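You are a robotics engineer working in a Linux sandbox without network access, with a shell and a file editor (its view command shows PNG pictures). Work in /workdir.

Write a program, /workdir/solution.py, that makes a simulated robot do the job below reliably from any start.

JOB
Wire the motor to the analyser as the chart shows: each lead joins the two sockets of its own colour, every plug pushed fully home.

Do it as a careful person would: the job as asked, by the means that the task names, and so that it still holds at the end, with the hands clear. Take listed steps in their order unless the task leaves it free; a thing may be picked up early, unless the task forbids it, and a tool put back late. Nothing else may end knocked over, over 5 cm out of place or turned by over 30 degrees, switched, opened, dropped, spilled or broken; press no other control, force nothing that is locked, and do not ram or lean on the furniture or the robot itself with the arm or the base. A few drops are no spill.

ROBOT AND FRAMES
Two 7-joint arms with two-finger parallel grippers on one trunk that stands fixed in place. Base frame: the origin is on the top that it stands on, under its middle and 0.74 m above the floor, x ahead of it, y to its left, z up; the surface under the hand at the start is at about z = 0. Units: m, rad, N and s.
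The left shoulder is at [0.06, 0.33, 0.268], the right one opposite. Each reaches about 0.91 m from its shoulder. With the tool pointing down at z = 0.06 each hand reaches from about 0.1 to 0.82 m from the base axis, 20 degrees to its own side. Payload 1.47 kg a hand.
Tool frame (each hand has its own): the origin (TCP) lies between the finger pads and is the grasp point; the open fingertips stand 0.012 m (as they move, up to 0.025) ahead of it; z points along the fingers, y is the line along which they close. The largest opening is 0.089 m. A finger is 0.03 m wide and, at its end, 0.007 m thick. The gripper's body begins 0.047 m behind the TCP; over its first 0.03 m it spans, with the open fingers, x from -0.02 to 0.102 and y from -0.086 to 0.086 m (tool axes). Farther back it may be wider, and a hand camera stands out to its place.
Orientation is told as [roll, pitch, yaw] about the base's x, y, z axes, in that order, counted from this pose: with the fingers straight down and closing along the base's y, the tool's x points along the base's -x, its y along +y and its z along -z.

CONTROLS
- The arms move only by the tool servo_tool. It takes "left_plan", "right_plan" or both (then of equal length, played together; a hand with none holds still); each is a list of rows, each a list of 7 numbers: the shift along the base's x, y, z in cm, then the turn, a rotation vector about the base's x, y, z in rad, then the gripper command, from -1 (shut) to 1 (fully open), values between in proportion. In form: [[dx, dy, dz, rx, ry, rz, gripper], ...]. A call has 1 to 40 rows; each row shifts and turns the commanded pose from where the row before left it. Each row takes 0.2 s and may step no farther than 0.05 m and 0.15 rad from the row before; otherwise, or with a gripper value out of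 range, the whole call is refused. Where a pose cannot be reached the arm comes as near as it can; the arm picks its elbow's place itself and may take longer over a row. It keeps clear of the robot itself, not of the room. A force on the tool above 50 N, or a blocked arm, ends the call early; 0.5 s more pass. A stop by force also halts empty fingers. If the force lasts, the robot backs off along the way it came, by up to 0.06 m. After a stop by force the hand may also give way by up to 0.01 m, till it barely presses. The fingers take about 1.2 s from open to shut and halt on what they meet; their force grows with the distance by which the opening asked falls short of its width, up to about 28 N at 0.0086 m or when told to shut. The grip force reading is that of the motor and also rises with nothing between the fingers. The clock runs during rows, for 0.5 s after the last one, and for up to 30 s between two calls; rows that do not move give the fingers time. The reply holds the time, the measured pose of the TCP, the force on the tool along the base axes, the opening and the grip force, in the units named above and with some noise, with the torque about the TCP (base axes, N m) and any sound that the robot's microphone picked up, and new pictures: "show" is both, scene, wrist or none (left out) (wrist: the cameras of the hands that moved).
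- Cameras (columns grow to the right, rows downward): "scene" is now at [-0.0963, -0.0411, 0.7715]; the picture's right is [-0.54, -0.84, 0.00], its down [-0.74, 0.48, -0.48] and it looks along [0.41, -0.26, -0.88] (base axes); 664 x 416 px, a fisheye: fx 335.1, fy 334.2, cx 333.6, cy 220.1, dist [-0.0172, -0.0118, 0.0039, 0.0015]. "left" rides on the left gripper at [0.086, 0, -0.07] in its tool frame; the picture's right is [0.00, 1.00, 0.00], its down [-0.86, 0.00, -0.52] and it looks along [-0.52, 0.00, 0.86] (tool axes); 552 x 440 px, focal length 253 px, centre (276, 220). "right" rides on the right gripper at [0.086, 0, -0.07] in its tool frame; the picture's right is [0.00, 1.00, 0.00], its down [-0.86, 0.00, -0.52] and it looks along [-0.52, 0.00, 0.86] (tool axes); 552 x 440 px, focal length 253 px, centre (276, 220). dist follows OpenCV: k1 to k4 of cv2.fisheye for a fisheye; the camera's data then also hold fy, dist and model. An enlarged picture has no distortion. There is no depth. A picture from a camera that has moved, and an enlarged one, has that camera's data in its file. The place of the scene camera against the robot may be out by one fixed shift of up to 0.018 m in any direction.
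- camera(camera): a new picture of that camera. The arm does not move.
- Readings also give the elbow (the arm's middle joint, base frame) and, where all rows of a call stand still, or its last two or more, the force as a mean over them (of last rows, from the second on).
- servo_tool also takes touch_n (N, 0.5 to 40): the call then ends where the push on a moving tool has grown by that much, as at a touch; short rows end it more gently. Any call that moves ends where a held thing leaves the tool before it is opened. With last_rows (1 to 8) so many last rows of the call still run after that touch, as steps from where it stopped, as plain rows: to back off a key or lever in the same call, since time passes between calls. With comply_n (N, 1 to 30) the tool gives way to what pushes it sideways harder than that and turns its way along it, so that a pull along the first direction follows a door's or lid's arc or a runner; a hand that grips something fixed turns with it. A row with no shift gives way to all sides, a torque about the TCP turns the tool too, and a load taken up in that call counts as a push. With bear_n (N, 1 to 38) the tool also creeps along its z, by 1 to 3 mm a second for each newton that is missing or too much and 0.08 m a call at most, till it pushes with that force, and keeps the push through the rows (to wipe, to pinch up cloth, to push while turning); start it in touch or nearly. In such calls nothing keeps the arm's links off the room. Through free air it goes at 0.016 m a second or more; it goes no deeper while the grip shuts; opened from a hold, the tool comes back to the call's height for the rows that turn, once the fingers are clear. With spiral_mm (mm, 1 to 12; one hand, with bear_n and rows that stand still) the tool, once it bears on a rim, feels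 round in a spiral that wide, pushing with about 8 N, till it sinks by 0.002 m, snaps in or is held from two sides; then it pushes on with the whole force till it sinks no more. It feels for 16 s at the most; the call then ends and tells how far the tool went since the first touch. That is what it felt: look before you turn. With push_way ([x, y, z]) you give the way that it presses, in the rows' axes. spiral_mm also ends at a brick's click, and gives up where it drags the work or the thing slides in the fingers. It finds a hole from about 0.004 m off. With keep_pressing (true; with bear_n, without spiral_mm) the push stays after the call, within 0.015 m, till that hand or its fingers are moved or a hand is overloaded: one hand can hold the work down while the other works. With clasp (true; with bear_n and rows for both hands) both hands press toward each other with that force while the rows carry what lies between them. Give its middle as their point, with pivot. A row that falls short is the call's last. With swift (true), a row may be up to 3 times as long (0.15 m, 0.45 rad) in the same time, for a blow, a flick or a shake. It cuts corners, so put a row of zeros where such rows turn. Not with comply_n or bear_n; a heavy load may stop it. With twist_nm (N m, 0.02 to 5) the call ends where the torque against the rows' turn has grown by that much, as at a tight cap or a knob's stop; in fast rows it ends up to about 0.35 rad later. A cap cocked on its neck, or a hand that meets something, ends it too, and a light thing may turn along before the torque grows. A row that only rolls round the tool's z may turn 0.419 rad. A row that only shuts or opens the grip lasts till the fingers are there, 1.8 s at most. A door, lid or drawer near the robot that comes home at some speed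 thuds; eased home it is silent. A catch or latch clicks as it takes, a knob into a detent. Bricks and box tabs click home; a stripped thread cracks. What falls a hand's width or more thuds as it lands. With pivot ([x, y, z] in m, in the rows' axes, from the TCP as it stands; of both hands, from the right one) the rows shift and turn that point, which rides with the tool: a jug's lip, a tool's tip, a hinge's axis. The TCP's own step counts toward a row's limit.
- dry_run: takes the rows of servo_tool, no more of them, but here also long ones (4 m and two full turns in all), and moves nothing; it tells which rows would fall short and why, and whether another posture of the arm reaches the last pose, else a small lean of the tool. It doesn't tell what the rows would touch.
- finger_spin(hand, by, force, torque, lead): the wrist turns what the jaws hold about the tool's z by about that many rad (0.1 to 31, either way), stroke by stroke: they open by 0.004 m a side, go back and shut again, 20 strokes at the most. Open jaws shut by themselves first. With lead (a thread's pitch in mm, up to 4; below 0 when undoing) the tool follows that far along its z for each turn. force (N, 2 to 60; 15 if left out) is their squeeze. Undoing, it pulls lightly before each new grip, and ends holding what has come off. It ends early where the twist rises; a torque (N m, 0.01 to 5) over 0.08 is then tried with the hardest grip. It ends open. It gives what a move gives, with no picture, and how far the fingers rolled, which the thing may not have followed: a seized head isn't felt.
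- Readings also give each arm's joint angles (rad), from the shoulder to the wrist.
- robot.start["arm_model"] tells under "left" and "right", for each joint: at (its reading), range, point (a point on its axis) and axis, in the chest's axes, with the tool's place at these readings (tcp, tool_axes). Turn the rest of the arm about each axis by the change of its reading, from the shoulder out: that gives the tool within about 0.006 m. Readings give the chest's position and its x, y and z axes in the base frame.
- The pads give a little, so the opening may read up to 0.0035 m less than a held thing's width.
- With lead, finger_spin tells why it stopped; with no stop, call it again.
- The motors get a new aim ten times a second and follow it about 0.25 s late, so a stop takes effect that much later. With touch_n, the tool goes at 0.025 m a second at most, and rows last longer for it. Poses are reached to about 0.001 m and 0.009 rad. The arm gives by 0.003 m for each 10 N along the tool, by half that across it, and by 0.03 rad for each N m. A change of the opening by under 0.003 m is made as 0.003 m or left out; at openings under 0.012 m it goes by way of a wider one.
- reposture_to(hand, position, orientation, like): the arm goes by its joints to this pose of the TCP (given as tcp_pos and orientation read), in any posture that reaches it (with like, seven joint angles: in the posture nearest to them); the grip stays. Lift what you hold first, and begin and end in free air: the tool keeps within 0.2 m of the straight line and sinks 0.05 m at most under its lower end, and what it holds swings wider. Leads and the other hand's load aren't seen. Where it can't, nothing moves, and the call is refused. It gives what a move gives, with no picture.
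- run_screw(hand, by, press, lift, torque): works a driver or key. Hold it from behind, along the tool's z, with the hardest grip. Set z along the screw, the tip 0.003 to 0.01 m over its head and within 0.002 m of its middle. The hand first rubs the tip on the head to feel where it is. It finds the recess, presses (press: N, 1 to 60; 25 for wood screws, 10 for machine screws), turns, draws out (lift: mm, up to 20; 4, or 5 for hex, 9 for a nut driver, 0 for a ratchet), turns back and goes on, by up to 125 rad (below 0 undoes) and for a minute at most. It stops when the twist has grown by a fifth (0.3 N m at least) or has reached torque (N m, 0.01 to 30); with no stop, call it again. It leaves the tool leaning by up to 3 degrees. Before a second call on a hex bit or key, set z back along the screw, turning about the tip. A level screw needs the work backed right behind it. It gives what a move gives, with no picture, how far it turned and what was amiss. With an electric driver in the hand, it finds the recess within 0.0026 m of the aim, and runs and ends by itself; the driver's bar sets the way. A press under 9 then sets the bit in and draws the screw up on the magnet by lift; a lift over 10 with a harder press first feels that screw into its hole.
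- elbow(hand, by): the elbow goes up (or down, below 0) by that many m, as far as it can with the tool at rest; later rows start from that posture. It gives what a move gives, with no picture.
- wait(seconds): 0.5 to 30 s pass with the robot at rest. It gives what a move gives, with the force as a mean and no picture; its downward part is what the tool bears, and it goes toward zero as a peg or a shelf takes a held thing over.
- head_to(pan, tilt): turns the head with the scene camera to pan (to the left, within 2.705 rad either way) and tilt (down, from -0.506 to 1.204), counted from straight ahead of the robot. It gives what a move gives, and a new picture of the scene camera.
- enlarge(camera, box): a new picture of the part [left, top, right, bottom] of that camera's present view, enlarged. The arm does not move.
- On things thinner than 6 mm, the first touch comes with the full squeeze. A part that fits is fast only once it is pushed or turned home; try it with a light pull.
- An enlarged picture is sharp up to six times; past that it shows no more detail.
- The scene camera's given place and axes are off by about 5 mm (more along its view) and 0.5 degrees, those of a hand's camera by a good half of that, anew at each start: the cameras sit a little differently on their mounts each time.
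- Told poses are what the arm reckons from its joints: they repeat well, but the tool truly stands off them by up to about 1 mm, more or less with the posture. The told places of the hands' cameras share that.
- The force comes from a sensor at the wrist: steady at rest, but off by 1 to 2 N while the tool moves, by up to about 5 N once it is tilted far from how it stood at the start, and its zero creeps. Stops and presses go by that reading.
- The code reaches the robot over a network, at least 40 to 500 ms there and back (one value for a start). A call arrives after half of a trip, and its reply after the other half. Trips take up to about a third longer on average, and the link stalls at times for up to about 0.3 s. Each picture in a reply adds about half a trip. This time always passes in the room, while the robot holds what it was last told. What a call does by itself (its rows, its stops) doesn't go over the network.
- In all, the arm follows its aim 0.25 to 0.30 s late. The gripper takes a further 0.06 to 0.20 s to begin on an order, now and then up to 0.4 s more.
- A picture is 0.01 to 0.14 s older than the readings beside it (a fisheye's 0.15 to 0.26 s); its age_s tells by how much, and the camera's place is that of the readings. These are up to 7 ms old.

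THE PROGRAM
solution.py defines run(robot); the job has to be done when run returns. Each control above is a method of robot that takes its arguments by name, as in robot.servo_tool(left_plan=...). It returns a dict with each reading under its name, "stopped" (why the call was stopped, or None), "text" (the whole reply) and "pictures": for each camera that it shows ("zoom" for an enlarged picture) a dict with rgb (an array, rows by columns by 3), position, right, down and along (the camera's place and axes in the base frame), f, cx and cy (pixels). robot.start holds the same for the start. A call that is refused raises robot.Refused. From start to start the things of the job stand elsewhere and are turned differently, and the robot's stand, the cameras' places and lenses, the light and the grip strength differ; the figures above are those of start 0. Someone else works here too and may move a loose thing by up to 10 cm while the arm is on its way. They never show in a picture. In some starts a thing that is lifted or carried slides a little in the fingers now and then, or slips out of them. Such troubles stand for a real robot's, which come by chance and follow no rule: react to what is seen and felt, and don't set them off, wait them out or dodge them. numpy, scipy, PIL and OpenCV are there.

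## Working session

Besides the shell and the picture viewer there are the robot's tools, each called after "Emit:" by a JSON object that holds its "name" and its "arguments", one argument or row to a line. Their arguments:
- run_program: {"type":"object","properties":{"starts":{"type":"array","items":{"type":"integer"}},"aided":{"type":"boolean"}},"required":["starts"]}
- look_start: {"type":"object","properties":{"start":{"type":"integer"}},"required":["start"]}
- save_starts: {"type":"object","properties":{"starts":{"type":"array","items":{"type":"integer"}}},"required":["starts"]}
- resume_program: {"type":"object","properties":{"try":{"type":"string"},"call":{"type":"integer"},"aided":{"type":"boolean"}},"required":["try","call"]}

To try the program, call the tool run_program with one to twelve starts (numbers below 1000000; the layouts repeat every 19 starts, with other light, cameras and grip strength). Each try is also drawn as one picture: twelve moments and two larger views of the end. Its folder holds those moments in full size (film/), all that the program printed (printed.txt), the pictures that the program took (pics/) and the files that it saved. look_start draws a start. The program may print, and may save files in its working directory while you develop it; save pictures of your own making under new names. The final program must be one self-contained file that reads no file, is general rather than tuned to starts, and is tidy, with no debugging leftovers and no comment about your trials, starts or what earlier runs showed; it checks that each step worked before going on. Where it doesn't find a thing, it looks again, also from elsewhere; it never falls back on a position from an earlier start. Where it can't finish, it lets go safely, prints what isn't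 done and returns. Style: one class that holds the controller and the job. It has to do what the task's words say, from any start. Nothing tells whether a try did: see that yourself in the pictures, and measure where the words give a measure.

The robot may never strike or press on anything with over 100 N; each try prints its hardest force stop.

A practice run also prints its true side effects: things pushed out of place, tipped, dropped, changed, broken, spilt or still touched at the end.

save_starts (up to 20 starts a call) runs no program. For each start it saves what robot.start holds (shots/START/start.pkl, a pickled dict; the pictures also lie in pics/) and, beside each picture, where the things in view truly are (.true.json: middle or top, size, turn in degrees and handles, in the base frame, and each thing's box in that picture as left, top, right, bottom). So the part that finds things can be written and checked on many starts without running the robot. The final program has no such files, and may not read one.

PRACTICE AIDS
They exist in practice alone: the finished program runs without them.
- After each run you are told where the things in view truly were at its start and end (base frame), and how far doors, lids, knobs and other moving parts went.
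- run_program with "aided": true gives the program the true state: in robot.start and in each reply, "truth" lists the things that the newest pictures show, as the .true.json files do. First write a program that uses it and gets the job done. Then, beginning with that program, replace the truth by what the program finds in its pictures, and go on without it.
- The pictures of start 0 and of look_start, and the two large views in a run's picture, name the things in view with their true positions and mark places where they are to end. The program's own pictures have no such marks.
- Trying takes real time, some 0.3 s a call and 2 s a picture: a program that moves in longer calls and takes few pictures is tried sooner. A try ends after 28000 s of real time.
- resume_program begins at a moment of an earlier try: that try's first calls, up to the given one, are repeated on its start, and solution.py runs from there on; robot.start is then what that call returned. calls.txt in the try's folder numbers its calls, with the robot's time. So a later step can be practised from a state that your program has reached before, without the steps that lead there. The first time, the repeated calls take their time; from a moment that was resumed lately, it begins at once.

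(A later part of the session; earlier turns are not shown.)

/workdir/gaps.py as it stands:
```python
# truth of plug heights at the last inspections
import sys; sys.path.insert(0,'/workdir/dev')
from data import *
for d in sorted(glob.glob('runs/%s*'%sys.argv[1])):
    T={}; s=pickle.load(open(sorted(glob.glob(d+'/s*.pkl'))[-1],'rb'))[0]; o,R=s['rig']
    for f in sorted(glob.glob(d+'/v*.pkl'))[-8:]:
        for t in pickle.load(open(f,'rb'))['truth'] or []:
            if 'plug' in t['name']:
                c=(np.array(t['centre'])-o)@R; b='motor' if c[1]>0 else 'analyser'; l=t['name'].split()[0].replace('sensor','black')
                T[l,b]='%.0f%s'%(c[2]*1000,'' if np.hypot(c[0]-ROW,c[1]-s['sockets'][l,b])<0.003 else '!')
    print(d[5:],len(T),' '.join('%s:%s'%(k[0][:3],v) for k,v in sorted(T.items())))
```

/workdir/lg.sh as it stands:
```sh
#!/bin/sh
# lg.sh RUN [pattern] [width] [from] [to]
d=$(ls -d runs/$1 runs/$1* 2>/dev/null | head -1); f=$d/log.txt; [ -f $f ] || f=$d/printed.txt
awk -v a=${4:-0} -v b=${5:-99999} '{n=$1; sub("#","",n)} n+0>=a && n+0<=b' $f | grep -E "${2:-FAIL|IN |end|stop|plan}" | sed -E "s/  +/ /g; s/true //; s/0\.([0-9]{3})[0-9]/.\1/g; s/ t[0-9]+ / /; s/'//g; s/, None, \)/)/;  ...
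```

```bash
cd /workdir; cat dev/parts/50_find.py dev/parts/55_plan.py
```

```text
    # ------------------------------------------------------------------ finding plugs

    def known_things(self):
        """The corners of what may look like a plug from above: the post, the chart, the rig's parts, plugs in place."""
        origin, axes = self.rig
        boxes = self.room[:len(POST_BOXES)] + self.room[-1:] + [box(*RIG_BOXES[-1], *self.rig)] + self.standing_plugs()
        return [box_corners(*b) for b in boxes] + [origin + corners @ axes.T for corners, _ in rig_parts()]

    def paint_map(self, view, lead, middle, known):
        """A picture of the lead's paint, of pin metal and of thick spots of the paint, without what is known."""
        if view["camera"] in HANDS:
            known = known + [view["tcp"] + hull @ view["mount"].T for hull in finger_hulls(view["width"])]
        own = paint(view["image"], lead)
        metal = paint(view["image"], "silver" if lead == "black" else "gold") * (1 - own * (lead == "black"))
        for corners in known:
            if ((corners - view["position"]) @ view["axes"][:, 2] > 0.01).all():
                cv2.fillConvexPoly(own, cv2.convexHull(project(view, corners).clip(-2e4, 2e4).astype(np.int32)), 0)
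        pixel = np.linalg.norm(middle - view["position"]) / view["f"]
        near, wide = (cv2.GaussianBlur(own, (0, 0), blur / pixel) for blur in (0.0035, 0.012))
        return view, cv2.GaussianBlur(np.dstack([own, metal, near - 0.7 * wide]), (0, 0), 0.0005 / pixel)

    def guesses(self, views, lead, middle, half, heights, tilts, known):
        """Rough poses of plugs round a point, best first."""
        maps = [self.paint_map(view, lead, middle, known) for view in views]
        plan = level_grid(middle * (1, 1, 0), half, 0.003)
        grid = np.stack([plan + z * UP for z in heights])
        thick = np.min([np.nan_to_num(sample(view, grid, colours)[..., 2]) for view, colours in maps], 0)
        cells = np.argwhere(thick > 0.3)
        spots, rank = grid[tuple(cells.T)], thick[tuple(cells.T)]
        ways = np.array([(np.cos(yaw) * np.cos(tilt), np.sin(yaw) * np.cos(tilt), -np.sin(tilt))
                         for yaw in np.arange(0, 2 * np.pi, 0.17) for tilt in tilts])
        free = (1, 1, len(heights) > 1)
        found = []
        while len(spots) and len(found) < 16:
            spot = spots[rank.argmax()]
            others = np.linalg.norm(spots - spot, axis=1) > 0.014
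            spots, rank = spots[others], rank[others]
            first = ways[likeness(maps, lead, np.tile(spot, (len(ways), 1)), ways).argmax()]
            for way in (first, first * (-1, -1, 1)):
                place = spot
                for wobble in (1, 0.5, 0.25):
                    places = place + np.r_[[(0, 0, 0)], self.random.normal(0, 0.004 * wobble, (150, 3))] * free
                    tried = unit(way + np.r_[[(0, 0, 0)], self.random.normal(0, 0.25 * wobble, (150, 3))] * free)
                    score = likeness(maps, lead, places, tried)
                    place, way = places[score.argmax()], tried[score.argmax()]
                found.append((score.max(), (place + 0.012 * way, plug_axes(way))))
        return [pose for score, pose in sorted(found, key=lambda f: -f[0]) if score > 0.55]

    def measure(self, views, lead, pose, lying=False, reaches=NEAR):
        """Fits a plug to the edges in views; older views may be off a little. Gives its pose and the share seen."""
        parts = plug_parts(lead)

        def place(x):
            p, R = nudged(pose, x)
            return (np.r_[p[:2], rest_height(parts, R) + x[6]] if lying else p), R

        def arrange(x):
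            p, R = place(x)
            return [(view, parts, (p + shift, R)) for view, shift in zip(views, np.r_[0, 0, 0, x[7:]].reshape(-1, 3))]

        spread = [0.01, 0.01, 0.01, 0.2, 0.2, 0.25 if lead == "black" else 0.1, 0.0003]
        for view in views[1:]:
            spread += [0.001 if view["camera"] in HANDS else 0.003] * 3
        x, shares = fit(arrange, spread, reaches)
        return place(x), shares

    def loose_plugs(self, views, lead, middle, half, most=2):
        """The loose plugs of a lead round a point as (share of the outline seen, pose), best first."""
        found = []
        searches = [(views[:1], [0.0065], (0, 0.33)), (views[:2], np.arange(0.007, 0.15, 0.004), np.arange(-0.6, 1.3, 0.3))]
        for used, heights, tilts in searches[:len(views)]:
            for p, R in self.guesses(used, lead, middle, half, heights, tilts, self.known_things())[:2 * most + 2]:
                if any(share > 0.6 and np.linalg.norm(p - pose[0]) < 0.026 for share, pose in found):
                    continue
                for roll in (0, np.pi / 2) if lead == "black" else (0,):
                    pose, shares = self.measure(used, lead, (p, R @ about(2, roll)), len(used) == 1)
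                    found.append((np.mean(shares), pose))
                    if found[-1][0] > 0.6:
                        break
            if sum(share > 0.6 for share, _ in found) >= most:
                break
        return distinct(sorted((f for f in found if f[0] > 0.3), key=lambda f: -f[0]), lambda f: f[1])[:most]

    def spot(self, views, lead, guess):
        """The pose of a plug that was seen near a guess, from a close view and an older one; or None."""
        pose, shares = self.measure(views, lead, guess)
        if shares[0] < 0.5 or min(shares) < 0.3:
            found = [pose for _, pose in self.loose_plugs(views, lead, guess[0], (0.06, 0.06))]
            if not found:
                return None
            pose = min(found, key=lambda pose: np.linalg.norm(pose[0] - guess[0]))
        return self.measure(views, lead, pose, True)[0] if is_lying(lead, pose) else pose

    def hanging_plug(self, hand, lead, swing):
        """The pose of the plug at the catching place once it hangs still, or None.

        Two of the views have the table behind it, the third is level.
        """
        (p, R), tool = catching_way((CATCH_PLACE, pin_down(swing)))
        stands = [(p + 0.15 * UP + aside * R[:, 1], R) for aside in (0.045, -0.045)] + [(p, R)]
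        heights = CATCH_PLACE[2] + np.arange(-0.08, 0.08, 0.004)
        for seconds, least in ((10, 0.3), (20, 0.3), (30, 0.0)):
            self.get_ready(hand, lead, [*stands, tool])
            self.now = self.robot.wait(seconds=seconds)
            views = []
            for stand in stands:
                self.glide(hand, stand)
                views.append(self.zoom(hand, CATCH_PLACE, 0.25))
            guesses = self.guesses(views[:2], lead, CATCH_PLACE, (0.09, 0.09), heights, (0.7, 1.1, 1.5), [])
            found = [self.measure(views, lead, (place, axes @ about(2, roll))) for place, axes in guesses[:2]
                     for roll in (np.arange(4) * np.pi / 4 if lead == "black" else (0,))]
            if found:
                pose, shares = self.measure(views, lead, max(found, key=lambda f: sum(f[1]))[0], reaches=ROUGH)
                if min(shares) >= least and np.median(shares) > 0.3 and sum(shares) > 0.9 and pose[1][2, 2] < -0.1:
                    return pose
        return None

    def close_views(self, target, size, count):
        """Up to `count` views of a place, each from another side."""
        views = []
        for hand in nearest_hands(target):
            for yaw in np.pi * np.array([1, 0.5, -0.5, 0.75, -0.75, 0]):
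                if len(views) < count and self.look_from(hand, target, yaw):
                    views.append(self.zoom(hand, target, size))
            self.park(hand)
        return views

    def search_for(self, lead):
        """Looks for a lead's plugs with the hands' cameras, all round the rig."""
        for offset in np.roll(HIDING_PLACES, self.setbacks[lead], 0):
            target = self.rig[0] + self.rig[1] @ offset
            views = self.close_views(target, 0.35, 2)
            found = self.loose_plugs(views, lead, target, (0.16, 0.16)) if views else []
            if any(share > 0.45 for share, _ in found):
                self.loose[lead] = [(pose, views[0]) for share, pose in found if share > 0.45]
                return

    def is_covered(self, lead):
        """Whether the overview shows a lead in pieces, as when another one lies on it."""
        if len(self.loose[lead]) < 2:
            return True
        view = self.loose[lead][0][1]
        pieces = cv2.connectedComponents(np.uint8(paint(view["image"], lead) > 0.3))[1]
        bodies = project(view, np.array([p - 0.005 * R[:, 2] for (p, R), _ in self.loose[lead]]))
        columns, rows = bodies.astype(int).clip(0, np.array(pieces.shape[::-1]) - 1).T
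        first, second = pieces[rows, columns]
        return first != second or first == 0

    # ------------------------------------------------------------------ planning

    def finger_room(self, tool, opening, boxes):
        """Room between the fingers at a pose and the table or boxes."""
        local = np.vstack([(FINGER_BALLS[:, :3] + (0, opening / 2, 0)) * (1, side, 1) for side in (-1, 1)])
        centres = tool[0] + local @ tool[1].T
        return (np.minimum(box_gap(centres, boxes), centres[:, 2]) - np.tile(FINGER_BALLS[:, 3], 2)).min()

    def top_grip(self, plug, manner):
        """The tool's pose for taking a loose plug from above in a manner, as deep as there is room; or None."""
        turn, lean, opening = manner
        R = tool_axes(heading(plug[1][:, 2]) + turn, lean)
        ends = PAD_CORNERS @ R.T
        p = plug[0] - 0.013 * plug[1][:, 2] - ends.mean(0) + np.ptp(ends[:, 2]) / 4 * UP
        tools = [(p + height * UP, R) for height in np.arange(-0.005, 0.0045, 0.0005)]
        return next((tool for tool in tools if self.finger_room(tool, opening, self.obstacles()) > 0.001), None)

    def tries_at(self, lead, plug):
        """The manners in which a plug has been tried where it lies now."""
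        return [manner for name, manner, p in self.tried if name == lead and np.linalg.norm(p - plug[0]) < 0.02]

    def pick_options(self, lead):
        """The grips on a lead's loose plugs: the least tried first, then those that are handy and clear of others."""
        options = []
        for plug, view in self.loose[lead]:
            partners = [pose for pose, _ in self.loose[lead] if pose is not plug]
            neighbours = [box((-0.007, -0.0085, -0.03), (0.007, 0.0085, 0.01), *pose)
                          for plugs in self.loose.values() for pose, _ in plugs if pose is not plug]
            tries = self.tries_at(lead, plug)
            for manner in product((np.pi, 0), (0, 0.35, -0.35, 0.7, -0.7), (0.032, 0.023)):
                tool = self.top_grip(plug, manner)
                if tool and manner not in tries:
                    crowding = max(0.003 - self.finger_room(raised(tool, 0.003), manner[2], neighbours), 0)
                    cost = len(tries) + 100 * crowding + 0.3 * abs(manner[1]) - 10 * manner[2] + 20 * tool[0][2]
                    options += [(cost - 0.6 * is_handy(hand, plug, partners), hand, plug, view, manner, tool)
                                for hand in nearest_hands(plug[0])]
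        return [option[1:] for option in sorted(options, key=lambda option: option[0])]

    def pick_plans(self, lead):
        """Plans that bring a hand over a loose plug, down to it and up again with the whole lead."""
        for hand, plug, view, manner, tool in self.pick_options(lead):
            postures = self.postures(hand, *tool, step=0.12)
            room = np.minimum(self.clearance(hand, postures), self.deftness(hand, postures))
            postures, room = postures[room > 0], room[room > 0]
            starts, down = self.trace(hand, postures, [tool, above(tool, CORD_HEIGHT + 0.04)])
            up = self.trace(hand, starts, [above(tool, CORD_HEIGHT + 0.04), self.lifted(hand, tool)])[1]
            room = np.min([room, down, up, self.free_air(hand, starts)], 0)
            best = self.easiest(hand, starts, room)
            if best is not None:
                homely = np.abs(starts[best] - PARKED)[:4].max() < 1.6
                yield SimpleNamespace(plug=plug, view=view, manner=manner, hand=hand, start=starts[best],
                                      room=room[best] * (1 if homely else 0.2))

    def lifted(self, hand, tool):
        """A pose over a grip from which the whole lead hangs, drawn a little toward easy reach."""
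        easy = np.array([0.33, 0.25 * SIDE[hand], 0])
        return above((0.75 * tool[0] + 0.25 * easy, tool[1]), LIFTED)

    def seats(self, hand, socket):
        """Poses that a plug may have in a socket, with the gripper behind the row."""
        p, R = self.socket_pose(socket)
        swings = (0,) if socket[0] == "black" else (0, 0.3, -0.3, 0.6, -0.6)
        return [(p, R @ pin_down(SIDE[hand] * swing)) for swing in swings]

    def lane(self, tool, length=0.12):
        """Poses that lead from a socket backward and up. Coming in by them, the hand pushes arched cords aside."""
        over = raised(tool, 0.03)
        p, R = pitched(over, 0.5, over[0] + 0.03 * over[1][:, 2])
        places = p + np.arange(0.03, length + 0.005, 0.01)[:, None] * unit(tool[1][:, 0] * (1, 1, 0))
        room = (box_gap(places[:, None] + BULK[:, :3] @ R.T, self.room) - BULK[:, 3]).min(-1)
        entry = places[max((room > 0.015).sum() - 1, 0)], R
        return [over, entry, raised(entry, 0.09)]

    def ways_in(self, hand, postures, start, held, socket):
        """Plans that go from postures at a pose to a socket, with the room that each posture leaves.

        A lead's second plug comes by a short lane, so that its cord is not dragged behind the row.
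        """
        length = 0.12 if len(self.open_sockets(socket[0])) > 1 else 0.04
        for seat in self.seats(hand, socket):
            end = joined(seat, inverse(held))
            over, entry, _ = self.lane(end, length)
            way = [above(entry, np.clip(start[0][2], WAITING, CROSSING)), entry, over]
            seated, rooms = self.trace(hand, postures, [start, *way, end], alone=True)
            rooms = np.minimum(rooms, self.deftness(hand, seated))
            if self.finger_room(end, 0.015, self.standing_plugs()) > -0.001:
                yield SimpleNamespace(seat=seat, way=way, rooms=rooms, room=rooms.max(initial=-1))

    def get_ready(self, hand, lead, *ways):
        """Takes a hand to the start of the first way that it can go, and on to a lead's socket. Gives that way."""
        for least, way in product((0, -0.007), ways):
            postures = self.postures(hand, *way[0], step=0.1)
            ends, rooms = self.trace(hand, postures, way)
            rooms = np.min([rooms, self.free_air(hand, postures), self.deftness(hand, postures)], 0)
            if lead and (rooms > least).any():
                plan = best_of(self.ways_in(hand, ends, way[-1], good_hold(), (lead, BLOCK[hand])))
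                rooms = np.minimum(rooms, plan.rooms if plan else -1)
            best = self.easiest(hand, postures, rooms, least)
            if best is not None:
                self.travel(hand, postures[best])
                return way
        raise RuntimeError("the %s hand has no posture for its next moves" % hand)

    def holding_axes(self, hand, swing, lean):
        """The tool's axes with its body swung and leaning to the hand's own side, and the held cord leaving inward."""
        flipped = pitch_of(self.grips[hand].held[1]) < 0
        return tool_axes(np.pi + SIDE[hand] * swing, -lean) @ about(2, np.pi * flipped)

    def holding_pose(self, hand, turn=0.0):
        """The pose from which a held lead hangs with its free plug at the catching place, turned so far."""
        R = about(0, -0.34 * SIDE[hand]) @ self.holding_axes(hand, np.pi / 2 + turn, 0)
        return CATCH_PLACE - free_end((np.zeros(3), R), self.grips[hand].held), R

    def turning(self, hand, start, end, dip=0.07):
        """The poses from one turn to another. They dip, since a plug that hangs still may not follow a small move."""
        turns = np.linspace(start, end, 1 + int(np.ceil(abs(end - start) / 0.3)))
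        return [raised(self.holding_pose(hand, turn), -dip) for turn in turns] + [self.holding_pose(hand, end)]

    def turning_range(self, hand, start):
        """The least and the greatest turn that a holding hand can make with ease."""
        free = [start]
        for end in (-4.8, -4.3, -3.8, -3.2, -2.6, -2.0, -1.4, -0.8, 0.2, 0.4, 0.6, 0.8, 1.2):
            q, room = self.trace(hand, self.joints(hand), [self.pose(hand), *self.turning(hand, start, end)], alone=True)
            free += [end] * bool(min(room, self.deftness(hand, q)) > 0)
        return min(free), max(free)

    def giving_pose(self, hand):
        """The pose in which a hand lets go of its end of a lead, when the other one holds it up."""
        return CATCH_PLACE + (0.05, 0.13 * SIDE[hand], 0.17), self.holding_axes(hand, np.pi / 2, 0.5)

    def waiting_pose(self, hand, socket):
        """Where a hand holds its plug while the other one works at a socket."""
        p, R = self.socket_pose(socket)
        return above((p + R @ (0.07, 0.17 * SIDE[hand], 0), R @ tool_axes(np.pi + SIDE[hand] * 1.3, -0.5)), WAITING)
```

Emit:
{"name": "run_program", "arguments": {
  "starts": [171,172,175,176,177,180,181,183,184,186,187,188],
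  "aided": true
}}

```text
start 171: the program ran to its end; ended at 1880 s after 1056 calls; force stops 0; side effects: none; picture: runs/066_start171/film.png
truly, at the start (base frame, m): blue phase lead middle [0.315, -0.232, 0.004]; blue phase plug middle [0.255, -0.146, 0.006], turned 81.0 degrees; blue phase plug middle [0.248, -0.187, 0.006], turned 81.0 degrees; yellow phase lead middle [0.308, 0.246, 0.003]; yellow phase plug middle [0.211, 0.294, 0.006], turned 75.0 degrees; yellow phase plug middle [0.2, 0.253, 0.006], turned 75.0 degrees; orange phase lead middle [0.301, 0.138, 0.003]; orange phase plug middle [0.194, 0.155, 0.006], turned 92.0 degrees; orange phase plug middle [0.196, 0.113, 0.006], turned 92.0 degrees; sensor lead middle [0.254, -0.234, 0.003]; sensor plug middle [0.153, -0.196, 0.006], turned 102.0 degrees; sensor plug middle [0.161, -0.237, 0.006], turned 102.0 degrees; motor test rig middle [0.375, -0.053, 0.027], turned -91.0 degrees; wiring chart middle [0.613, -0.073, 0.133], turned -101.0 degrees
truly, at the end (base frame, m): blue phase lead middle [0.348, -0.001, 0.088]; blue phase plug middle [0.339, -0.115, 0.054], turned -98.0 degrees; blue phase plug middle [0.344, 0.073, 0.055], turned -136.0 degrees; yellow phase lead middle [0.287, -0.048, 0.087]; yellow phase plug middle [0.338, -0.145, 0.054], turned -116.0 degrees; yellow phase plug middle [0.343, 0.043, 0.054], turned -89.0 degrees; orange phase lead middle [0.29, -0.073, 0.091]; orange phase plug middle [0.337, -0.175, 0.054], turned 178.0 degrees; orange phase plug middle [0.342, 0.012, 0.054], turned -104.0 degrees; sensor lead middle [0.342, -0.001, 0.073]; sensor plug middle [0.34, -0.083, 0.057], turned -93.0 degrees; sensor plug middle [0.341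, -0.02, 0.057], turned -92.0 degrees; wiring chart middle [0.613, -0.073, 0.133], turned -101.0 degrees

start 172: the program ran to its end; ended at 1581 s after 910 calls; force stops 0; side effects: none; picture: runs/066_start172/film.png
truly, at the start (base frame, m): blue phase lead middle [0.3, -0.241, 0.003]; blue phase plug middle [0.193, -0.224, 0.006], turned 92.0 degrees; blue phase plug middle [0.195, -0.266, 0.006], turned 92.0 degrees; yellow phase lead middle [0.217, 0.189, 0.008]; yellow phase plug middle [0.109, 0.165, 0.006], turned 123.0 degrees; yellow phase plug middle [0.132, 0.13, 0.006], turned 123.0 degrees; orange phase lead middle [0.308, 0.182, 0.003]; orange phase plug middle [0.206, 0.218, 0.006], turned 82.0 degrees; orange phase plug middle [0.2, 0.177, 0.006], turned 82.0 degrees; sensor lead middle [0.301, -0.387, 0.003]; sensor plug middle [0.204, -0.344, 0.006], turned 77.0 degrees; sensor plug middle [0.195, -0.385, 0.006], turned 77.0 degrees; wiring chart middle [0.56, -0.043, 0.133], turned -92.0 degrees; motor test rig middle [0.341, -0.043, 0.027], turned -89.0 degrees
truly, at the end (base frame, m): blue phase lead middle [0.251, -0.017, 0.093]; blue phase plug middle [0.305, -0.107, 0.054], turned -93.0 degrees; blue phase plug middle [0.303, 0.08, 0.054], turned -47.0 degrees; yellow phase lead middle [0.254, -0.044, 0.08]; yellow phase plug middle [0.306, -0.137, 0.054], turned -117.0 degrees; orange phase lead middle [0.251, -0.072, 0.094]; orange phase plug middle [0.306, -0.167, 0.054], turned -118.0 degrees; sensor lead middle [0.247, -0.049, 0.067]; sensor plug middle [0.305, -0.076, 0.057], turned -90.0 degrees; sensor plug middle [0.304, -0.011, 0.057], turned -90.0 degrees

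start 175: the program ran to its end; ended at 1648 s after 905 calls; force stops 0; side effects: none; picture: runs/066_start175/film.png
truly, at the start (base frame, m): blue phase lead middle [0.281, -0.201, 0.003]; blue phase plug middle [0.182, -0.167, 0.006], turned 118.0 degrees; blue phase plug middle [0.202, -0.204, 0.006], turned 118.0 degrees; yellow phase lead middle [0.276, 0.276, 0.003]; yellow phase plug middle [0.169, 0.26, 0.006], turned 109.0 degrees; yellow phase plug middle [0.183, 0.221, 0.006], turned 109.0 degrees; orange phase lead middle [0.375, 0.183, 0.003]; orange phase plug middle [0.268, 0.198, 0.006], turned 93.0 degrees; orange phase plug middle [0.27, 0.156, 0.006], turned 93.0 degrees; sensor lead middle [0.367, -0.327, 0.003]; sensor plug middle [0.268, -0.288, 0.006], turned 80.0 degrees; sensor plug middle [0.261, -0.33, 0.006], turned 80.0 degrees; wiring chart middle [0.63, -0.022, 0.133], turned -102.0 degrees; motor test rig middle [0.359, -0.044, 0.027], turned -73.0 degrees
truly, at the end (base frame, m): blue phase lead middle [0.263, -0.033, 0.09]; blue phase plug middle [0.343, -0.116, 0.054], turned -78.0 degrees; blue phase plug middle [0.288, 0.064, 0.054], turned -73.0 degrees; yellow phase lead middle [0.272, -0.069, 0.09]; yellow phase plug middle [0.352, -0.144, 0.054], turned -99.0 degrees; yellow phase plug middle [0.297, 0.035, 0.054], turned -70.0 degrees; orange phase lead middle [0.281, -0.095, 0.096]; orange phase plug middle [0.361, -0.173, 0.054], turned -118.0 degrees; orange phase plug middle [0.306, 0.007, 0.054], turned -70.0 degrees; sensor lead middle [0.269, -0.076, 0.069]; sensor plug middle [0.333, -0.085, 0.057], turned -74.0 degrees; sensor plug middle [0.315, -0.024, 0.057], turned -75.0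 degrees

start 176: the program ran to its end; ended at 1550 s after 891 calls; force stops 0; side effects: none; picture: runs/066_start176/film.png
truly, at the start (base frame, m): blue phase lead middle [0.269, -0.145, 0.003]; blue phase plug middle [0.179, -0.082, 0.006], turned 79.0 degrees; blue phase plug middle [0.171, -0.123, 0.006], turned 79.0 degrees; yellow phase lead middle [0.246, 0.243, 0.003]; yellow phase plug middle [0.159, 0.242, 0.006], turned 71.0 degrees; yellow phase plug middle [0.145, 0.203, 0.006], turned 71.0 degrees; orange phase lead middle [0.404, 0.248, 0.003]; orange phase plug middle [0.321, 0.277, 0.006], turned 78.0 degrees; orange phase plug middle [0.312, 0.236, 0.006], turned 78.0 degrees; sensor lead middle [0.347, -0.315, 0.003]; sensor plug middle [0.249, -0.275, 0.006], turned 79.0 degrees; sensor plug middle [0.241, -0.316, 0.006], turned 79.0 degrees; wiring chart middle [0.575, 0.079, 0.133], turned -81.0 degrees; motor test rig middle [0.323, 0.036, 0.027], turned -94.0 degrees
truly, at the end (base frame, m): blue phase lead middle [0.241, 0.08, 0.096]; blue phase plug middle [0.283, -0.025, 0.054], turned -134.0 degrees; blue phase plug middle [0.296, 0.162, 0.054], turned -97.0 degrees; yellow phase lead middle [0.255, 0.038, 0.078]; yellow phase plug middle [0.28, -0.055, 0.054], turned -97.0 degrees; yellow phase plug middle [0.294, 0.132, 0.054], turned 133.0 degrees; orange phase lead middle [0.303, 0.009, 0.066]; orange phase plug middle [0.278, -0.085, 0.054], turned 158.0 degrees; orange phase plug middle [0.292, 0.102, 0.054], turned -44.0 degrees; sensor lead middle [0.238, 0.035, 0.056]; sensor plug middle [0.285, 0.006, 0.057], turned -95.0 degrees; sensor plug middle [0.29, 0.07, 0.057], turned -95.0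 degrees; wiring chart middle [0.575, 0.079, 0.133], turned -81.0 degrees

start 177: the program ran to its end; ended at 1890 s after 978 calls; force stops 0; side effects: none; picture: runs/066_start177/film.png
truly, at the start (base frame, m): blue phase lead middle [0.42, -0.341, 0.003]; blue phase plug middle [0.318, -0.306, 0.006], turned 82.0 degrees; blue phase plug middle [0.312, -0.347, 0.006], turned 82.0 degrees; yellow phase lead middle [0.223, 0.254, 0.003]; yellow phase plug middle [0.115, 0.243, 0.006], turned 107.0 degrees; yellow phase plug middle [0.127, 0.203, 0.006], turned 107.0 degrees; orange phase lead middle [0.306, 0.197, 0.003]; orange phase plug middle [0.205, 0.158, 0.006], turned 122.0 degrees; orange phase plug middle [0.228, 0.122, 0.006], turned 122.0 degrees; sensor lead middle [0.306, -0.408, 0.003]; sensor plug middle [0.203, -0.383, 0.006], turned 88.0 degrees; sensor plug middle [0.201, -0.425, 0.006], turned 87.0 degrees; wiring chart middle [0.552, -0.034, 0.133], turned -91.0 degrees; motor test rig middle [0.254, -0.077, 0.027], turned -91.0 degrees
truly, at the end (base frame, m): blue phase lead middle [0.167, -0.042, 0.085]; blue phase plug middle [0.217, -0.141, 0.054], turned -134.0 degrees; yellow phase lead middle [0.185, -0.077, 0.078]; yellow phase plug middle [0.219, 0.017, 0.054], turned -33.0 degrees; yellow phase plug middle [0.217, -0.171, 0.054], turned -89.0 degrees; orange phase lead middle [0.165, -0.104, 0.098]; orange phase plug middle [0.217, -0.201, 0.054], turned -136.0 degrees; orange phase plug middle [0.219, -0.013, 0.054], turned -91.0 degrees; sensor lead middle [0.17, -0.086, 0.054]; sensor plug middle [0.218, -0.109, 0.057], turned -90.0 degrees; sensor plug middle [0.218, -0.045, 0.057],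 turned -92.0 degrees

start 180: the program ran to its end; ended at 1607 s after 930 calls; force stops 0; side effects: none; picture: runs/066_start180/film.png
truly, at the start (base frame, m): blue phase lead middle [0.393, -0.293, 0.003]; blue phase plug middle [0.315, -0.218, 0.006], turned 57.0 degrees; blue phase plug middle [0.293, -0.254, 0.006], turned 57.0 degrees; yellow phase lead middle [0.438, 0.296, 0.003]; yellow phase plug middle [0.333, 0.322, 0.006], turned 88.0 degrees; yellow phase plug middle [0.331, 0.28, 0.006], turned 88.0 degrees; orange phase lead middle [0.366, 0.166, 0.003]; orange phase plug middle [0.281, 0.204, 0.006], turned 53.0 degrees; orange phase plug middle [0.255, 0.17, 0.006], turned 53.0 degrees; sensor lead middle [0.27, -0.328, 0.003]; sensor plug middle [0.188, -0.262, 0.006], turned 62.0 degrees; sensor plug middle [0.168, -0.299, 0.006], turned 62.0 degrees; wiring chart middle [0.604, -0.08, 0.133], turned -99.0 degrees; motor test rig middle [0.372, -0.007, 0.027], turned -91.0 degrees
truly, at the end (base frame, m): blue phase lead middle [0.283, 0.027, 0.092]; blue phase plug middle [0.335, -0.07, 0.054], turned -133.0 degrees; blue phase plug middle [0.338, 0.117, 0.054], turned -88.0 degrees; yellow phase lead middle [0.284, -0.009, 0.087]; yellow phase plug middle [0.335, -0.101, 0.054], turned -95.0 degrees; yellow phase plug middle [0.337, 0.088, 0.054], turned -43.0 degrees; orange phase lead middle [0.283, -0.047, 0.105]; orange phase plug middle [0.334, -0.131, 0.054], turned -64.0 degrees; orange phase plug middle [0.337, 0.058, 0.054], turned -89.0 degrees; sensor lead middle [0.276, -0.009, 0.071]; sensor plug middle [0.335, -0.039, 0.057], turned -91.0 degrees; sensor plug middle [0.337, 0.025, 0.057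], turned -92.0 degrees; wiring chart middle [0.604, -0.08, 0.133], turned -99.0 degrees

start 181: the program ran to its end; ended at 1810 s after 884 calls; force stops 0; side effects: none; picture: runs/066_start181/film.png
truly, at the start (base frame, m): blue phase lead middle [0.273, -0.223, 0.005]; blue phase plug middle [0.17, -0.184, 0.006], turned 87.0 degrees; blue phase plug middle [0.168, -0.226, 0.006], turned 87.0 degrees; yellow phase lead middle [0.364, 0.288, 0.003]; yellow phase plug middle [0.26, 0.317, 0.006], turned 85.0 degrees; yellow phase plug middle [0.257, 0.275, 0.006], turned 85.0 degrees; orange phase lead middle [0.291, 0.16, 0.003]; orange phase plug middle [0.184, 0.143, 0.006], turned 110.0 degrees; orange phase plug middle [0.199, 0.104, 0.006], turned 110.0 degrees; sensor lead middle [0.323, -0.251, 0.003]; sensor plug middle [0.218, -0.266, 0.006], turned 109.0 degrees; sensor plug middle [0.232, -0.305, 0.006], turned 109.0 degrees; wiring chart middle [0.619, 0.051, 0.133], turned -93.0 degrees; motor test rig middle [0.335, -0.048, 0.027], turned -91.0 degrees
truly, at the end (base frame, m): blue phase lead middle [0.247, -0.012, 0.088]; blue phase plug middle [0.298, -0.111, 0.054], turned -96.0 degrees; yellow phase lead middle [0.245, -0.043, 0.099]; yellow phase plug middle [0.297, -0.141, 0.054], turned -138.0 degrees; orange phase lead middle [0.245, -0.077, 0.1]; orange phase plug middle [0.297, -0.171, 0.054], turned -92.0 degrees; sensor lead middle [0.235, -0.039, 0.085]; sensor plug middle [0.298, -0.079, 0.057], turned -90.0 degrees; sensor plug middle [0.299, -0.015, 0.057], turned -90.0 degrees

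start 183: the program ran to its end; ended at 1757 s after 963 calls; force stops 0; side effects: none; picture: runs/066_start183/film.png
truly, at the start (base frame, m): blue phase lead middle [0.32, -0.234, 0.003]; blue phase plug middle [0.232, -0.171, 0.006], turned 82.0 degrees; blue phase plug middle [0.226, -0.213, 0.006], turned 82.0 degrees; yellow phase lead middle [0.267, 0.295, 0.003]; yellow phase plug middle [0.159, 0.298, 0.006], turned 100.0 degrees; yellow phase plug middle [0.166, 0.256, 0.006], turned 100.0 degrees; orange phase lead middle [0.324, 0.234, 0.003]; orange phase plug middle [0.22, 0.204, 0.006], turned 117.0 degrees; orange phase plug middle [0.239, 0.166, 0.006], turned 117.0 degrees; sensor lead middle [0.406, -0.324, 0.003]; sensor plug middle [0.303, -0.347, 0.006], turned 114.0 degrees; sensor plug middle [0.32, -0.386, 0.006], turned 114.0 degrees; motor test rig middle [0.363, -0.051, 0.027], turned -95.0 degrees; wiring chart middle [0.644, -0.029, 0.133], turned -91.0 degrees
truly, at the end (base frame, m): blue phase lead middle [0.287, 0.001, 0.093]; blue phase plug middle [0.321, -0.111, 0.054], turned -155.0 degrees; blue phase plug middle [0.339, 0.076, 0.054], turned -138.0 degrees; yellow phase lead middle [0.274, -0.042, 0.083]; yellow phase plug middle [0.319, -0.141, 0.054], turned -98.0 degrees; yellow phase plug middle [0.336, 0.046, 0.054], turned -87.0 degrees; orange phase lead middle [0.272, -0.069, 0.097]; orange phase plug middle [0.316, -0.171, 0.054], turned -139.0 degrees; orange phase plug middle [0.333, 0.016, 0.054], turned -92.0 degrees; sensor lead middle [0.269, -0.047, 0.069]; sensor plug middle [0.324, -0.079, 0.057], turned -97.0 degrees; sensor plug middle [0.33, -0.016, 0.057], turned -97.0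 degrees

start 184: the program ran to its end; ended at 1734 s after 876 calls; force stops 0; side effects: none; picture: runs/066_start184/film.png
truly, at the start (base frame, m): blue phase lead middle [0.265, -0.204, 0.005]; blue phase plug middle [0.156, -0.189, 0.006], turned 112.0 degrees; blue phase plug middle [0.171, -0.228, 0.006], turned 112.0 degrees; yellow phase lead middle [0.298, 0.301, 0.003]; yellow phase plug middle [0.193, 0.276, 0.006], turned 114.0 degrees; yellow phase plug middle [0.21, 0.238, 0.006], turned 114.0 degrees; orange phase lead middle [0.336, 0.165, 0.003]; orange phase plug middle [0.228, 0.169, 0.006], turned 99.0 degrees; orange phase plug middle [0.235, 0.127, 0.006], turned 99.0 degrees; sensor lead middle [0.269, -0.254, 0.003]; sensor plug middle [0.169, -0.288, 0.006], turned 120.0 degrees; sensor plug middle [0.189, -0.324, 0.006], turned 120.0 degrees; wiring chart middle [0.641, -0.013, 0.133], turned -96.0 degrees; motor test rig middle [0.39, -0.04, 0.027], turned -83.0 degrees
truly, at the end (base frame, m): blue phase lead middle [0.299, -0.015, 0.083]; blue phase plug middle [0.362, -0.108, 0.054], turned -107.0 degrees; blue phase plug middle [0.34, 0.079, 0.054], turned -64.0 degrees; yellow phase lead middle [0.301, -0.046, 0.091]; yellow phase plug middle [0.366, -0.138, 0.054], turned -126.0 degrees; yellow phase plug middle [0.344, 0.049, 0.054], turned -79.0 degrees; orange phase lead middle [0.305, -0.082, 0.094]; orange phase plug middle [0.37, -0.168, 0.054], turned -84.0 degrees; orange phase plug middle [0.347, 0.019, 0.054], turned -51.0 degrees; sensor lead middle [0.292, -0.046, 0.079]; sensor plug middle [0.359, -0.076, 0.057], turned -82.0 degrees; sensor plug middle [0.351, -0.013, 0.057],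 turned -83.0 degrees

start 186: the program ran to its end; ended at 1660 s after 888 calls; force stops 0; side effects: none; picture: runs/066_start186/film.png
truly, at the start (base frame, m): blue phase lead middle [0.152, -0.227, 0.005]; blue phase plug middle [0.052, -0.179, 0.006], turned 89.0 degrees; blue phase plug middle [0.051, -0.221, 0.006], turned 89.0 degrees; yellow phase lead middle [0.348, 0.339, 0.003]; yellow phase plug middle [0.241, 0.356, 0.006], turned 92.0 degrees; yellow phase plug middle [0.243, 0.314, 0.006], turned 92.0 degrees; orange phase lead middle [0.331, 0.197, 0.003]; orange phase plug middle [0.235, 0.225, 0.006], turned 80.0 degrees; orange phase plug middle [0.228, 0.184, 0.006], turned 80.0 degrees; sensor lead middle [0.253, -0.323, 0.003]; sensor plug middle [0.175, -0.252, 0.006], turned 59.0 degrees; sensor plug middle [0.154, -0.288, 0.006], turned 59.0 degrees; wiring chart middle [0.51, 0.006, 0.133], turned -84.0 degrees; motor test rig middle [0.279, -0.041, 0.027], turned -100.0 degrees
truly, at the end (base frame, m): blue phase lead middle [0.205, 0.013, 0.072]; blue phase plug middle [0.233, -0.098, 0.054], turned -157.0 degrees; blue phase plug middle [0.265, 0.087, 0.054], turned -95.0 degrees; yellow phase lead middle [0.191, -0.029, 0.086]; yellow phase plug middle [0.228, -0.127, 0.054], turned -101.0 degrees; yellow phase plug middle [0.259, 0.058, 0.054], turned -53.0 degrees; orange phase lead middle [0.19, -0.046, 0.082]; orange phase plug middle [0.222, -0.157, 0.054], turned 171.0 degrees; orange phase plug middle [0.254, 0.028, 0.054], turned -56.0 degrees; sensor lead middle [0.183, -0.028, 0.073]; sensor plug middle [0.238, -0.066, 0.057], turned -99.0 degrees; sensor plug middle [0.249, -0.003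, 0.057], turned -101.0 degrees

start 187: the program ran to its end; ended at 1910 s after 948 calls; force stops 0; side effects: none; picture: runs/066_start187/film.png
truly, at the start (base frame, m): blue phase lead middle [0.441, -0.217, 0.003]; blue phase plug middle [0.333, -0.211, 0.006], turned 98.0 degrees; blue phase plug middle [0.339, -0.253, 0.006], turned 98.0 degrees; yellow phase lead middle [0.305, 0.308, 0.003]; yellow phase plug middle [0.211, 0.36, 0.006], turned 72.0 degrees; yellow phase plug middle [0.197, 0.321, 0.006], turned 72.0 degrees; orange phase lead middle [0.243, 0.228, 0.003]; orange phase plug middle [0.143, 0.269, 0.006], turned 79.0 degrees; orange phase plug middle [0.134, 0.228, 0.006], turned 79.0 degrees; sensor lead middle [0.281, -0.304, 0.003]; sensor plug middle [0.196, -0.241, 0.006], turned 65.0 degrees; sensor plug middle [0.178, -0.279, 0.006], turned 65.0 degrees; wiring chart middle [0.535, 0.06, 0.133], turned -91.0 degrees; motor test rig middle [0.27, 0.008, 0.027], turned -106.0 degrees
truly, at the end (base frame, m): blue phase lead middle [0.193, 0.059, 0.091]; blue phase plug middle [0.218, -0.044, 0.054], turned -109.0 degrees; blue phase plug middle [0.27, 0.137, 0.054], turned -61.0 degrees; yellow phase lead middle [0.22, 0.018, 0.079]; yellow phase plug middle [0.262, 0.108, 0.054], turned -57.0 degrees; yellow phase plug middle [0.21, -0.072, 0.054], turned -63.0 degrees; orange phase lead middle [0.179, 0.008, 0.104]; orange phase plug middle [0.202, -0.101, 0.054], turned -151.0 degrees; orange phase plug middle [0.254, 0.079, 0.054], turned -105.0 degrees; sensor lead middle [0.181, 0.032, 0.065]; sensor plug middle [0.227, -0.013, 0.057], turned -104.0 degrees; sensor plug middle [0.244, 0.049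, 0.057], turned -105.0 degrees; wiring chart middle [0.535, 0.06, 0.133], turned -91.0 degrees

start 188: the program ran to its end; ended at 1517 s after 854 calls; force stops 0; side effects: none; picture: runs/066_start188/film.png
truly, at the start (base frame, m): blue phase lead middle [0.26, -0.175, 0.003]; blue phase plug middle [0.169, -0.113, 0.006], turned 74.0 degrees; blue phase plug middle [0.157, -0.153, 0.006], turned 74.0 degrees; yellow phase lead middle [0.31, 0.278, 0.003]; yellow phase plug middle [0.206, 0.309, 0.006], turned 85.0 degrees; yellow phase plug middle [0.202, 0.267, 0.006], turned 85.0 degrees; orange phase lead middle [0.419, 0.203, 0.003]; orange phase plug middle [0.316, 0.239, 0.006], turned 82.0 degrees; orange phase plug middle [0.31, 0.198, 0.006], turned 82.0 degrees; sensor lead middle [0.454, -0.418, 0.003]; sensor plug middle [0.377, -0.345, 0.006], turned 58.0 degrees; sensor plug middle [0.355, -0.381, 0.006], turned 58.0 degrees; motor test rig middle [0.364, -0.037, 0.027], turned -75.0 degrees; wiring chart middle [0.643, -0.091, 0.133], turned -97.0 degrees
truly, at the end (base frame, m): blue phase lead middle [0.269, -0.031, 0.092]; blue phase plug middle [0.346, -0.108, 0.054], turned -104.0 degrees; blue phase plug middle [0.298, 0.074, 0.054], turned -33.0 degrees; yellow phase lead middle [0.281, -0.064, 0.082]; yellow phase plug middle [0.353, -0.137, 0.054], turned -79.0 degrees; yellow phase plug middle [0.306, 0.045, 0.054], turned -28.0 degrees; orange phase lead middle [0.285, -0.086, 0.094]; orange phase plug middle [0.361, -0.166, 0.054], turned -112.0 degrees; orange phase plug middle [0.313, 0.016, 0.054], turned -73.0 degrees; sensor lead middle [0.274, -0.065, 0.068]; sensor plug middle [0.337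, -0.077, 0.057], turned -76.0 degrees; sensor plug middle [0.321, -0.015, 0.057], turned -76.0 degrees; wiring chart middle [0.643, -0.091, 0.133], turned -97.0 degrees
```

```bash
cd /workdir; cat l.sh; ./l.sh 066 'FAIL|end |stop:|STRAY|refused|thud|pop|RAKED|UNPL|HANDED|PUT' 200; python3 gaps.py 066
```

```text
#!/bin/sh
for d in runs/$1*; do echo $d; ./lg.sh $(basename $d) "${2:-FAIL|IN |end|stop|blocked|CAUGHT|UNPL|hanging|refus|pop|PICK|touch|TIPP|turning|close}" ${3:-150}; done
runs/066_start171
#86 HANDED left
#302 HANDED right
#550 HANDED right
#770 HANDED left
#806 FAIL the orange plug is caught askew [advance, catch]
#822 HANDED right
#872 HANDED left
#1055 end 8 {black: 0, yellow: 0, blue: 0, orange: 1}
runs/066_start172
 #9 STRAYED [ 1.45 -0.03 -0.42 2.08 -0.01 1.08 -0.53] [0.89, -0.024, 0.14, 2.082, 0.0, 1.084, -0.543]
#73 HANDED right
 #212 STRAYED [ 1.54 0.02 -0.87 2.05 0.09 1.17 0.65] [1.272, 0.019, -0.595, 2.042, 0.086, 1.175, 0.653]
#274 HANDED left
 #446 STRAYED [ 1.54 0.02 -0.87 2.05 0.09 1.17 0.65] [1.246, 0.014, -0.565, 2.049, 0.079, 1.164, 0.658]
#509 HANDED left
 #662 STRAYED [ 1.54 0.02 -0.87 2.05 0.09 1.17 0.65] [1.286, 0.01, -0.609, 2.054, 0.08, 1.161, 0.656]
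#725 HANDED right
 #898 STRAYED [ 1.54 0.02 -0.87 2.05 0.09 1.17 0.65] [1.297, 0.014, -0.62, 2.049, 0.082, 1.164, 0.654]
#909 end 8 {black: 0, yellow: 0, blue: 0, orange: 0}
runs/066_start175
 #5 STRAYED [ 1.7 0.02 -0.71 2.04 0.01 1.09 -1.85] [1.395, 0.014, -0.405, 2.042, 0.009, 1.087, -1.847]
#71 HANDED right
#290 HANDED right
#510 HANDED left
#739 HANDED right
#904 end 8 {black: 0, yellow: 0, blue: 0, orange: 0}
runs/066_start176
#71 HANDED right
#292 HANDED left
#526 HANDED right
 #696 refused reposture_to it found no way there; nothing moved {hand: right, position: [0.25, -0.053, 0.599], orientation: [0.0, -0.34, 1.571], like: [0.733, -0.338, 0.026, 1.337, 0.267, 1.892, 2.446
#732 HANDED right
#889 end 8 {black: 0, yellow: 0, blue: 0, orange: 0}
runs/066_start177
#71 HANDED right
 #100 stop: stopped in row 4 (right hand): the held thing left the tool; the commanded pose is now the measured one
#100 FAIL stopped in row 4 (right hand): the held thing left the tool; the commanded pose is now the measured one [advance, insert, together, carry, glide]
#113 HANDED right
 #165 stop: stopped in row 4 (right hand): the held thing left the tool; the commanded pose is now the measured one
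#165 FAIL stopped in row 4 (right hand): the held thing left the tool; the commanded pose is now the measured one [advance, insert, carry, glide]
#379 HANDED right
#582 HANDED right
#824 HANDED right
#977 end 8 {black: 2, yellow: 0, blue: 0, orange: 0}
runs/066_start180
#71 HANDED right
 #260 STRAYED [ 0.87 -0.02 -0.78 1.64 0.13 1.62 0.21] [0.576, -0.014, -0.487, 1.644, 0.126, 1.623, 0.209]
#319 HANDED left
#552 HANDED right
#771 HANDED right
 #921 STRAYED [ 1.3 0.04 -1.04 1.55 -0.08 1.5 -0.39] [1.038, 0.031, -0.766, 1.539, -0.091, 1.506, -0.377]
#929 end 8 {black: 0, yellow: 0, blue: 0, orange: 0}
runs/066_start181
 #7 STRAYED [ 2.07 -0.01 -1.11 2.06 -0.01 1.08 0.97] [1.714, -0.009, -0.756, 2.063, -0.005, 1.086, 0.962]
#72 HANDED left
#290 HANDED left
 #474 refused reposture_to it found no way there; nothing moved {hand: right, position: [0.25, -0.053, 0.596], orientation: [0.0, -0.34, 1.571], like: [1.097, -0.358, -0.186, 1.363, 0.146, 1.857, 2.54
#510 HANDED right
#729 HANDED left
#882 end 8 {black: 0, yellow: 0, blue: 0, orange: 0}
runs/066_start183
#82 HANDED right
#307 HANDED left
#521 FAIL the left hand or its lead is caught [together, carry]
#525 HANDED right
#573 HANDED right
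#784 HANDED right
#962 end 8 {black: 0, yellow: 0, blue: 0, orange: 0}
runs/066_start184
 #5 STRAYED [ 0.58 0.02 0.33 2.04 -0.01 1.09 -2.09] [0.841, 0.014, 0.07, 2.037, -0.003, 1.089, -2.096]
 #7 STRAYED [ 1.02 0.08 -0.18 1.96 0.02 1.1 0.97] [0.817, 0.077, 0.031, 1.965, -0.002, 1.098, 0.977]
#72 HANDED left
#295 HANDED left
#504 HANDED right
#721 HANDED left
#875 end 8 {black: 0, yellow: 0, blue: 0, orange: 0}
runs/066_start186
#71 HANDED right
#306 HANDED right
#518 HANDED left
#728 HANDED right
#887 end 8 {black: 0, yellow: 0, blue: 0, orange: 0}
runs/066_start187
#75 HANDED left
#314 HANDED right
 #512 refused reposture_to it found no way there; nothing moved {hand: left, position: [0.25, 0.053, 0.595], orientation: [-0.0, -0.34, -1.571], like: [0.382, -0.362, 0.227, 1.351, 0.382, 1.919, 2.346
#548 HANDED left
#781 HANDED right
#946 end 8 {black: 0, yellow: 0, blue: 0, orange: 0}
runs/066_start188
#71 HANDED right
#277 HANDED left
#493 HANDED left
#688 HANDED right
#853 end 8 {black: 0, yellow: 0, blue: 0, orange: 0}
066_start171 8 bla:57 bla:57 blu:54 blu:55 ora:54 ora:54 yel:54 yel:54
066_start172 8 bla:57 bla:57 blu:54 blu:54 ora:54 ora:54 yel:54 yel:54
066_start175 8 bla:57 bla:57 blu:54 blu:54 ora:54 ora:54 yel:54 yel:54
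066_start176 8 bla:57 bla:57 blu:54 blu:54 ora:54 ora:54 yel:54 yel:54
066_start177 8 bla:57 bla:57 blu:54 blu:54 ora:54 ora:54 yel:54 yel:54
066_start180 8 bla:57 bla:57 blu:54 blu:54 ora:54 ora:54 yel:54 yel:54
066_start181 8 bla:57 bla:57 blu:54 blu:54 ora:54 ora:54 yel:54 yel:54
066_start183 8 bla:57 bla:57 blu:54 blu:54 ora:54 ora:54 yel:54 yel:54
066_start184 8 bla:57 bla:57 blu:54 blu:54 ora:54 ora:54 yel:54 yel:54
066_start186 8 bla:57 bla:57 blu:54 blu:54 ora:54 ora:54 yel:54 yel:54
066_start187 8 bla:57 bla:57 blu:54 blu:54 ora:54 ora:54 yel:54 yel:54
066_start188 8 bla:57 bla:57 blu:54 blu:54 ora:54 ora:54 yel:54 yel:54
```

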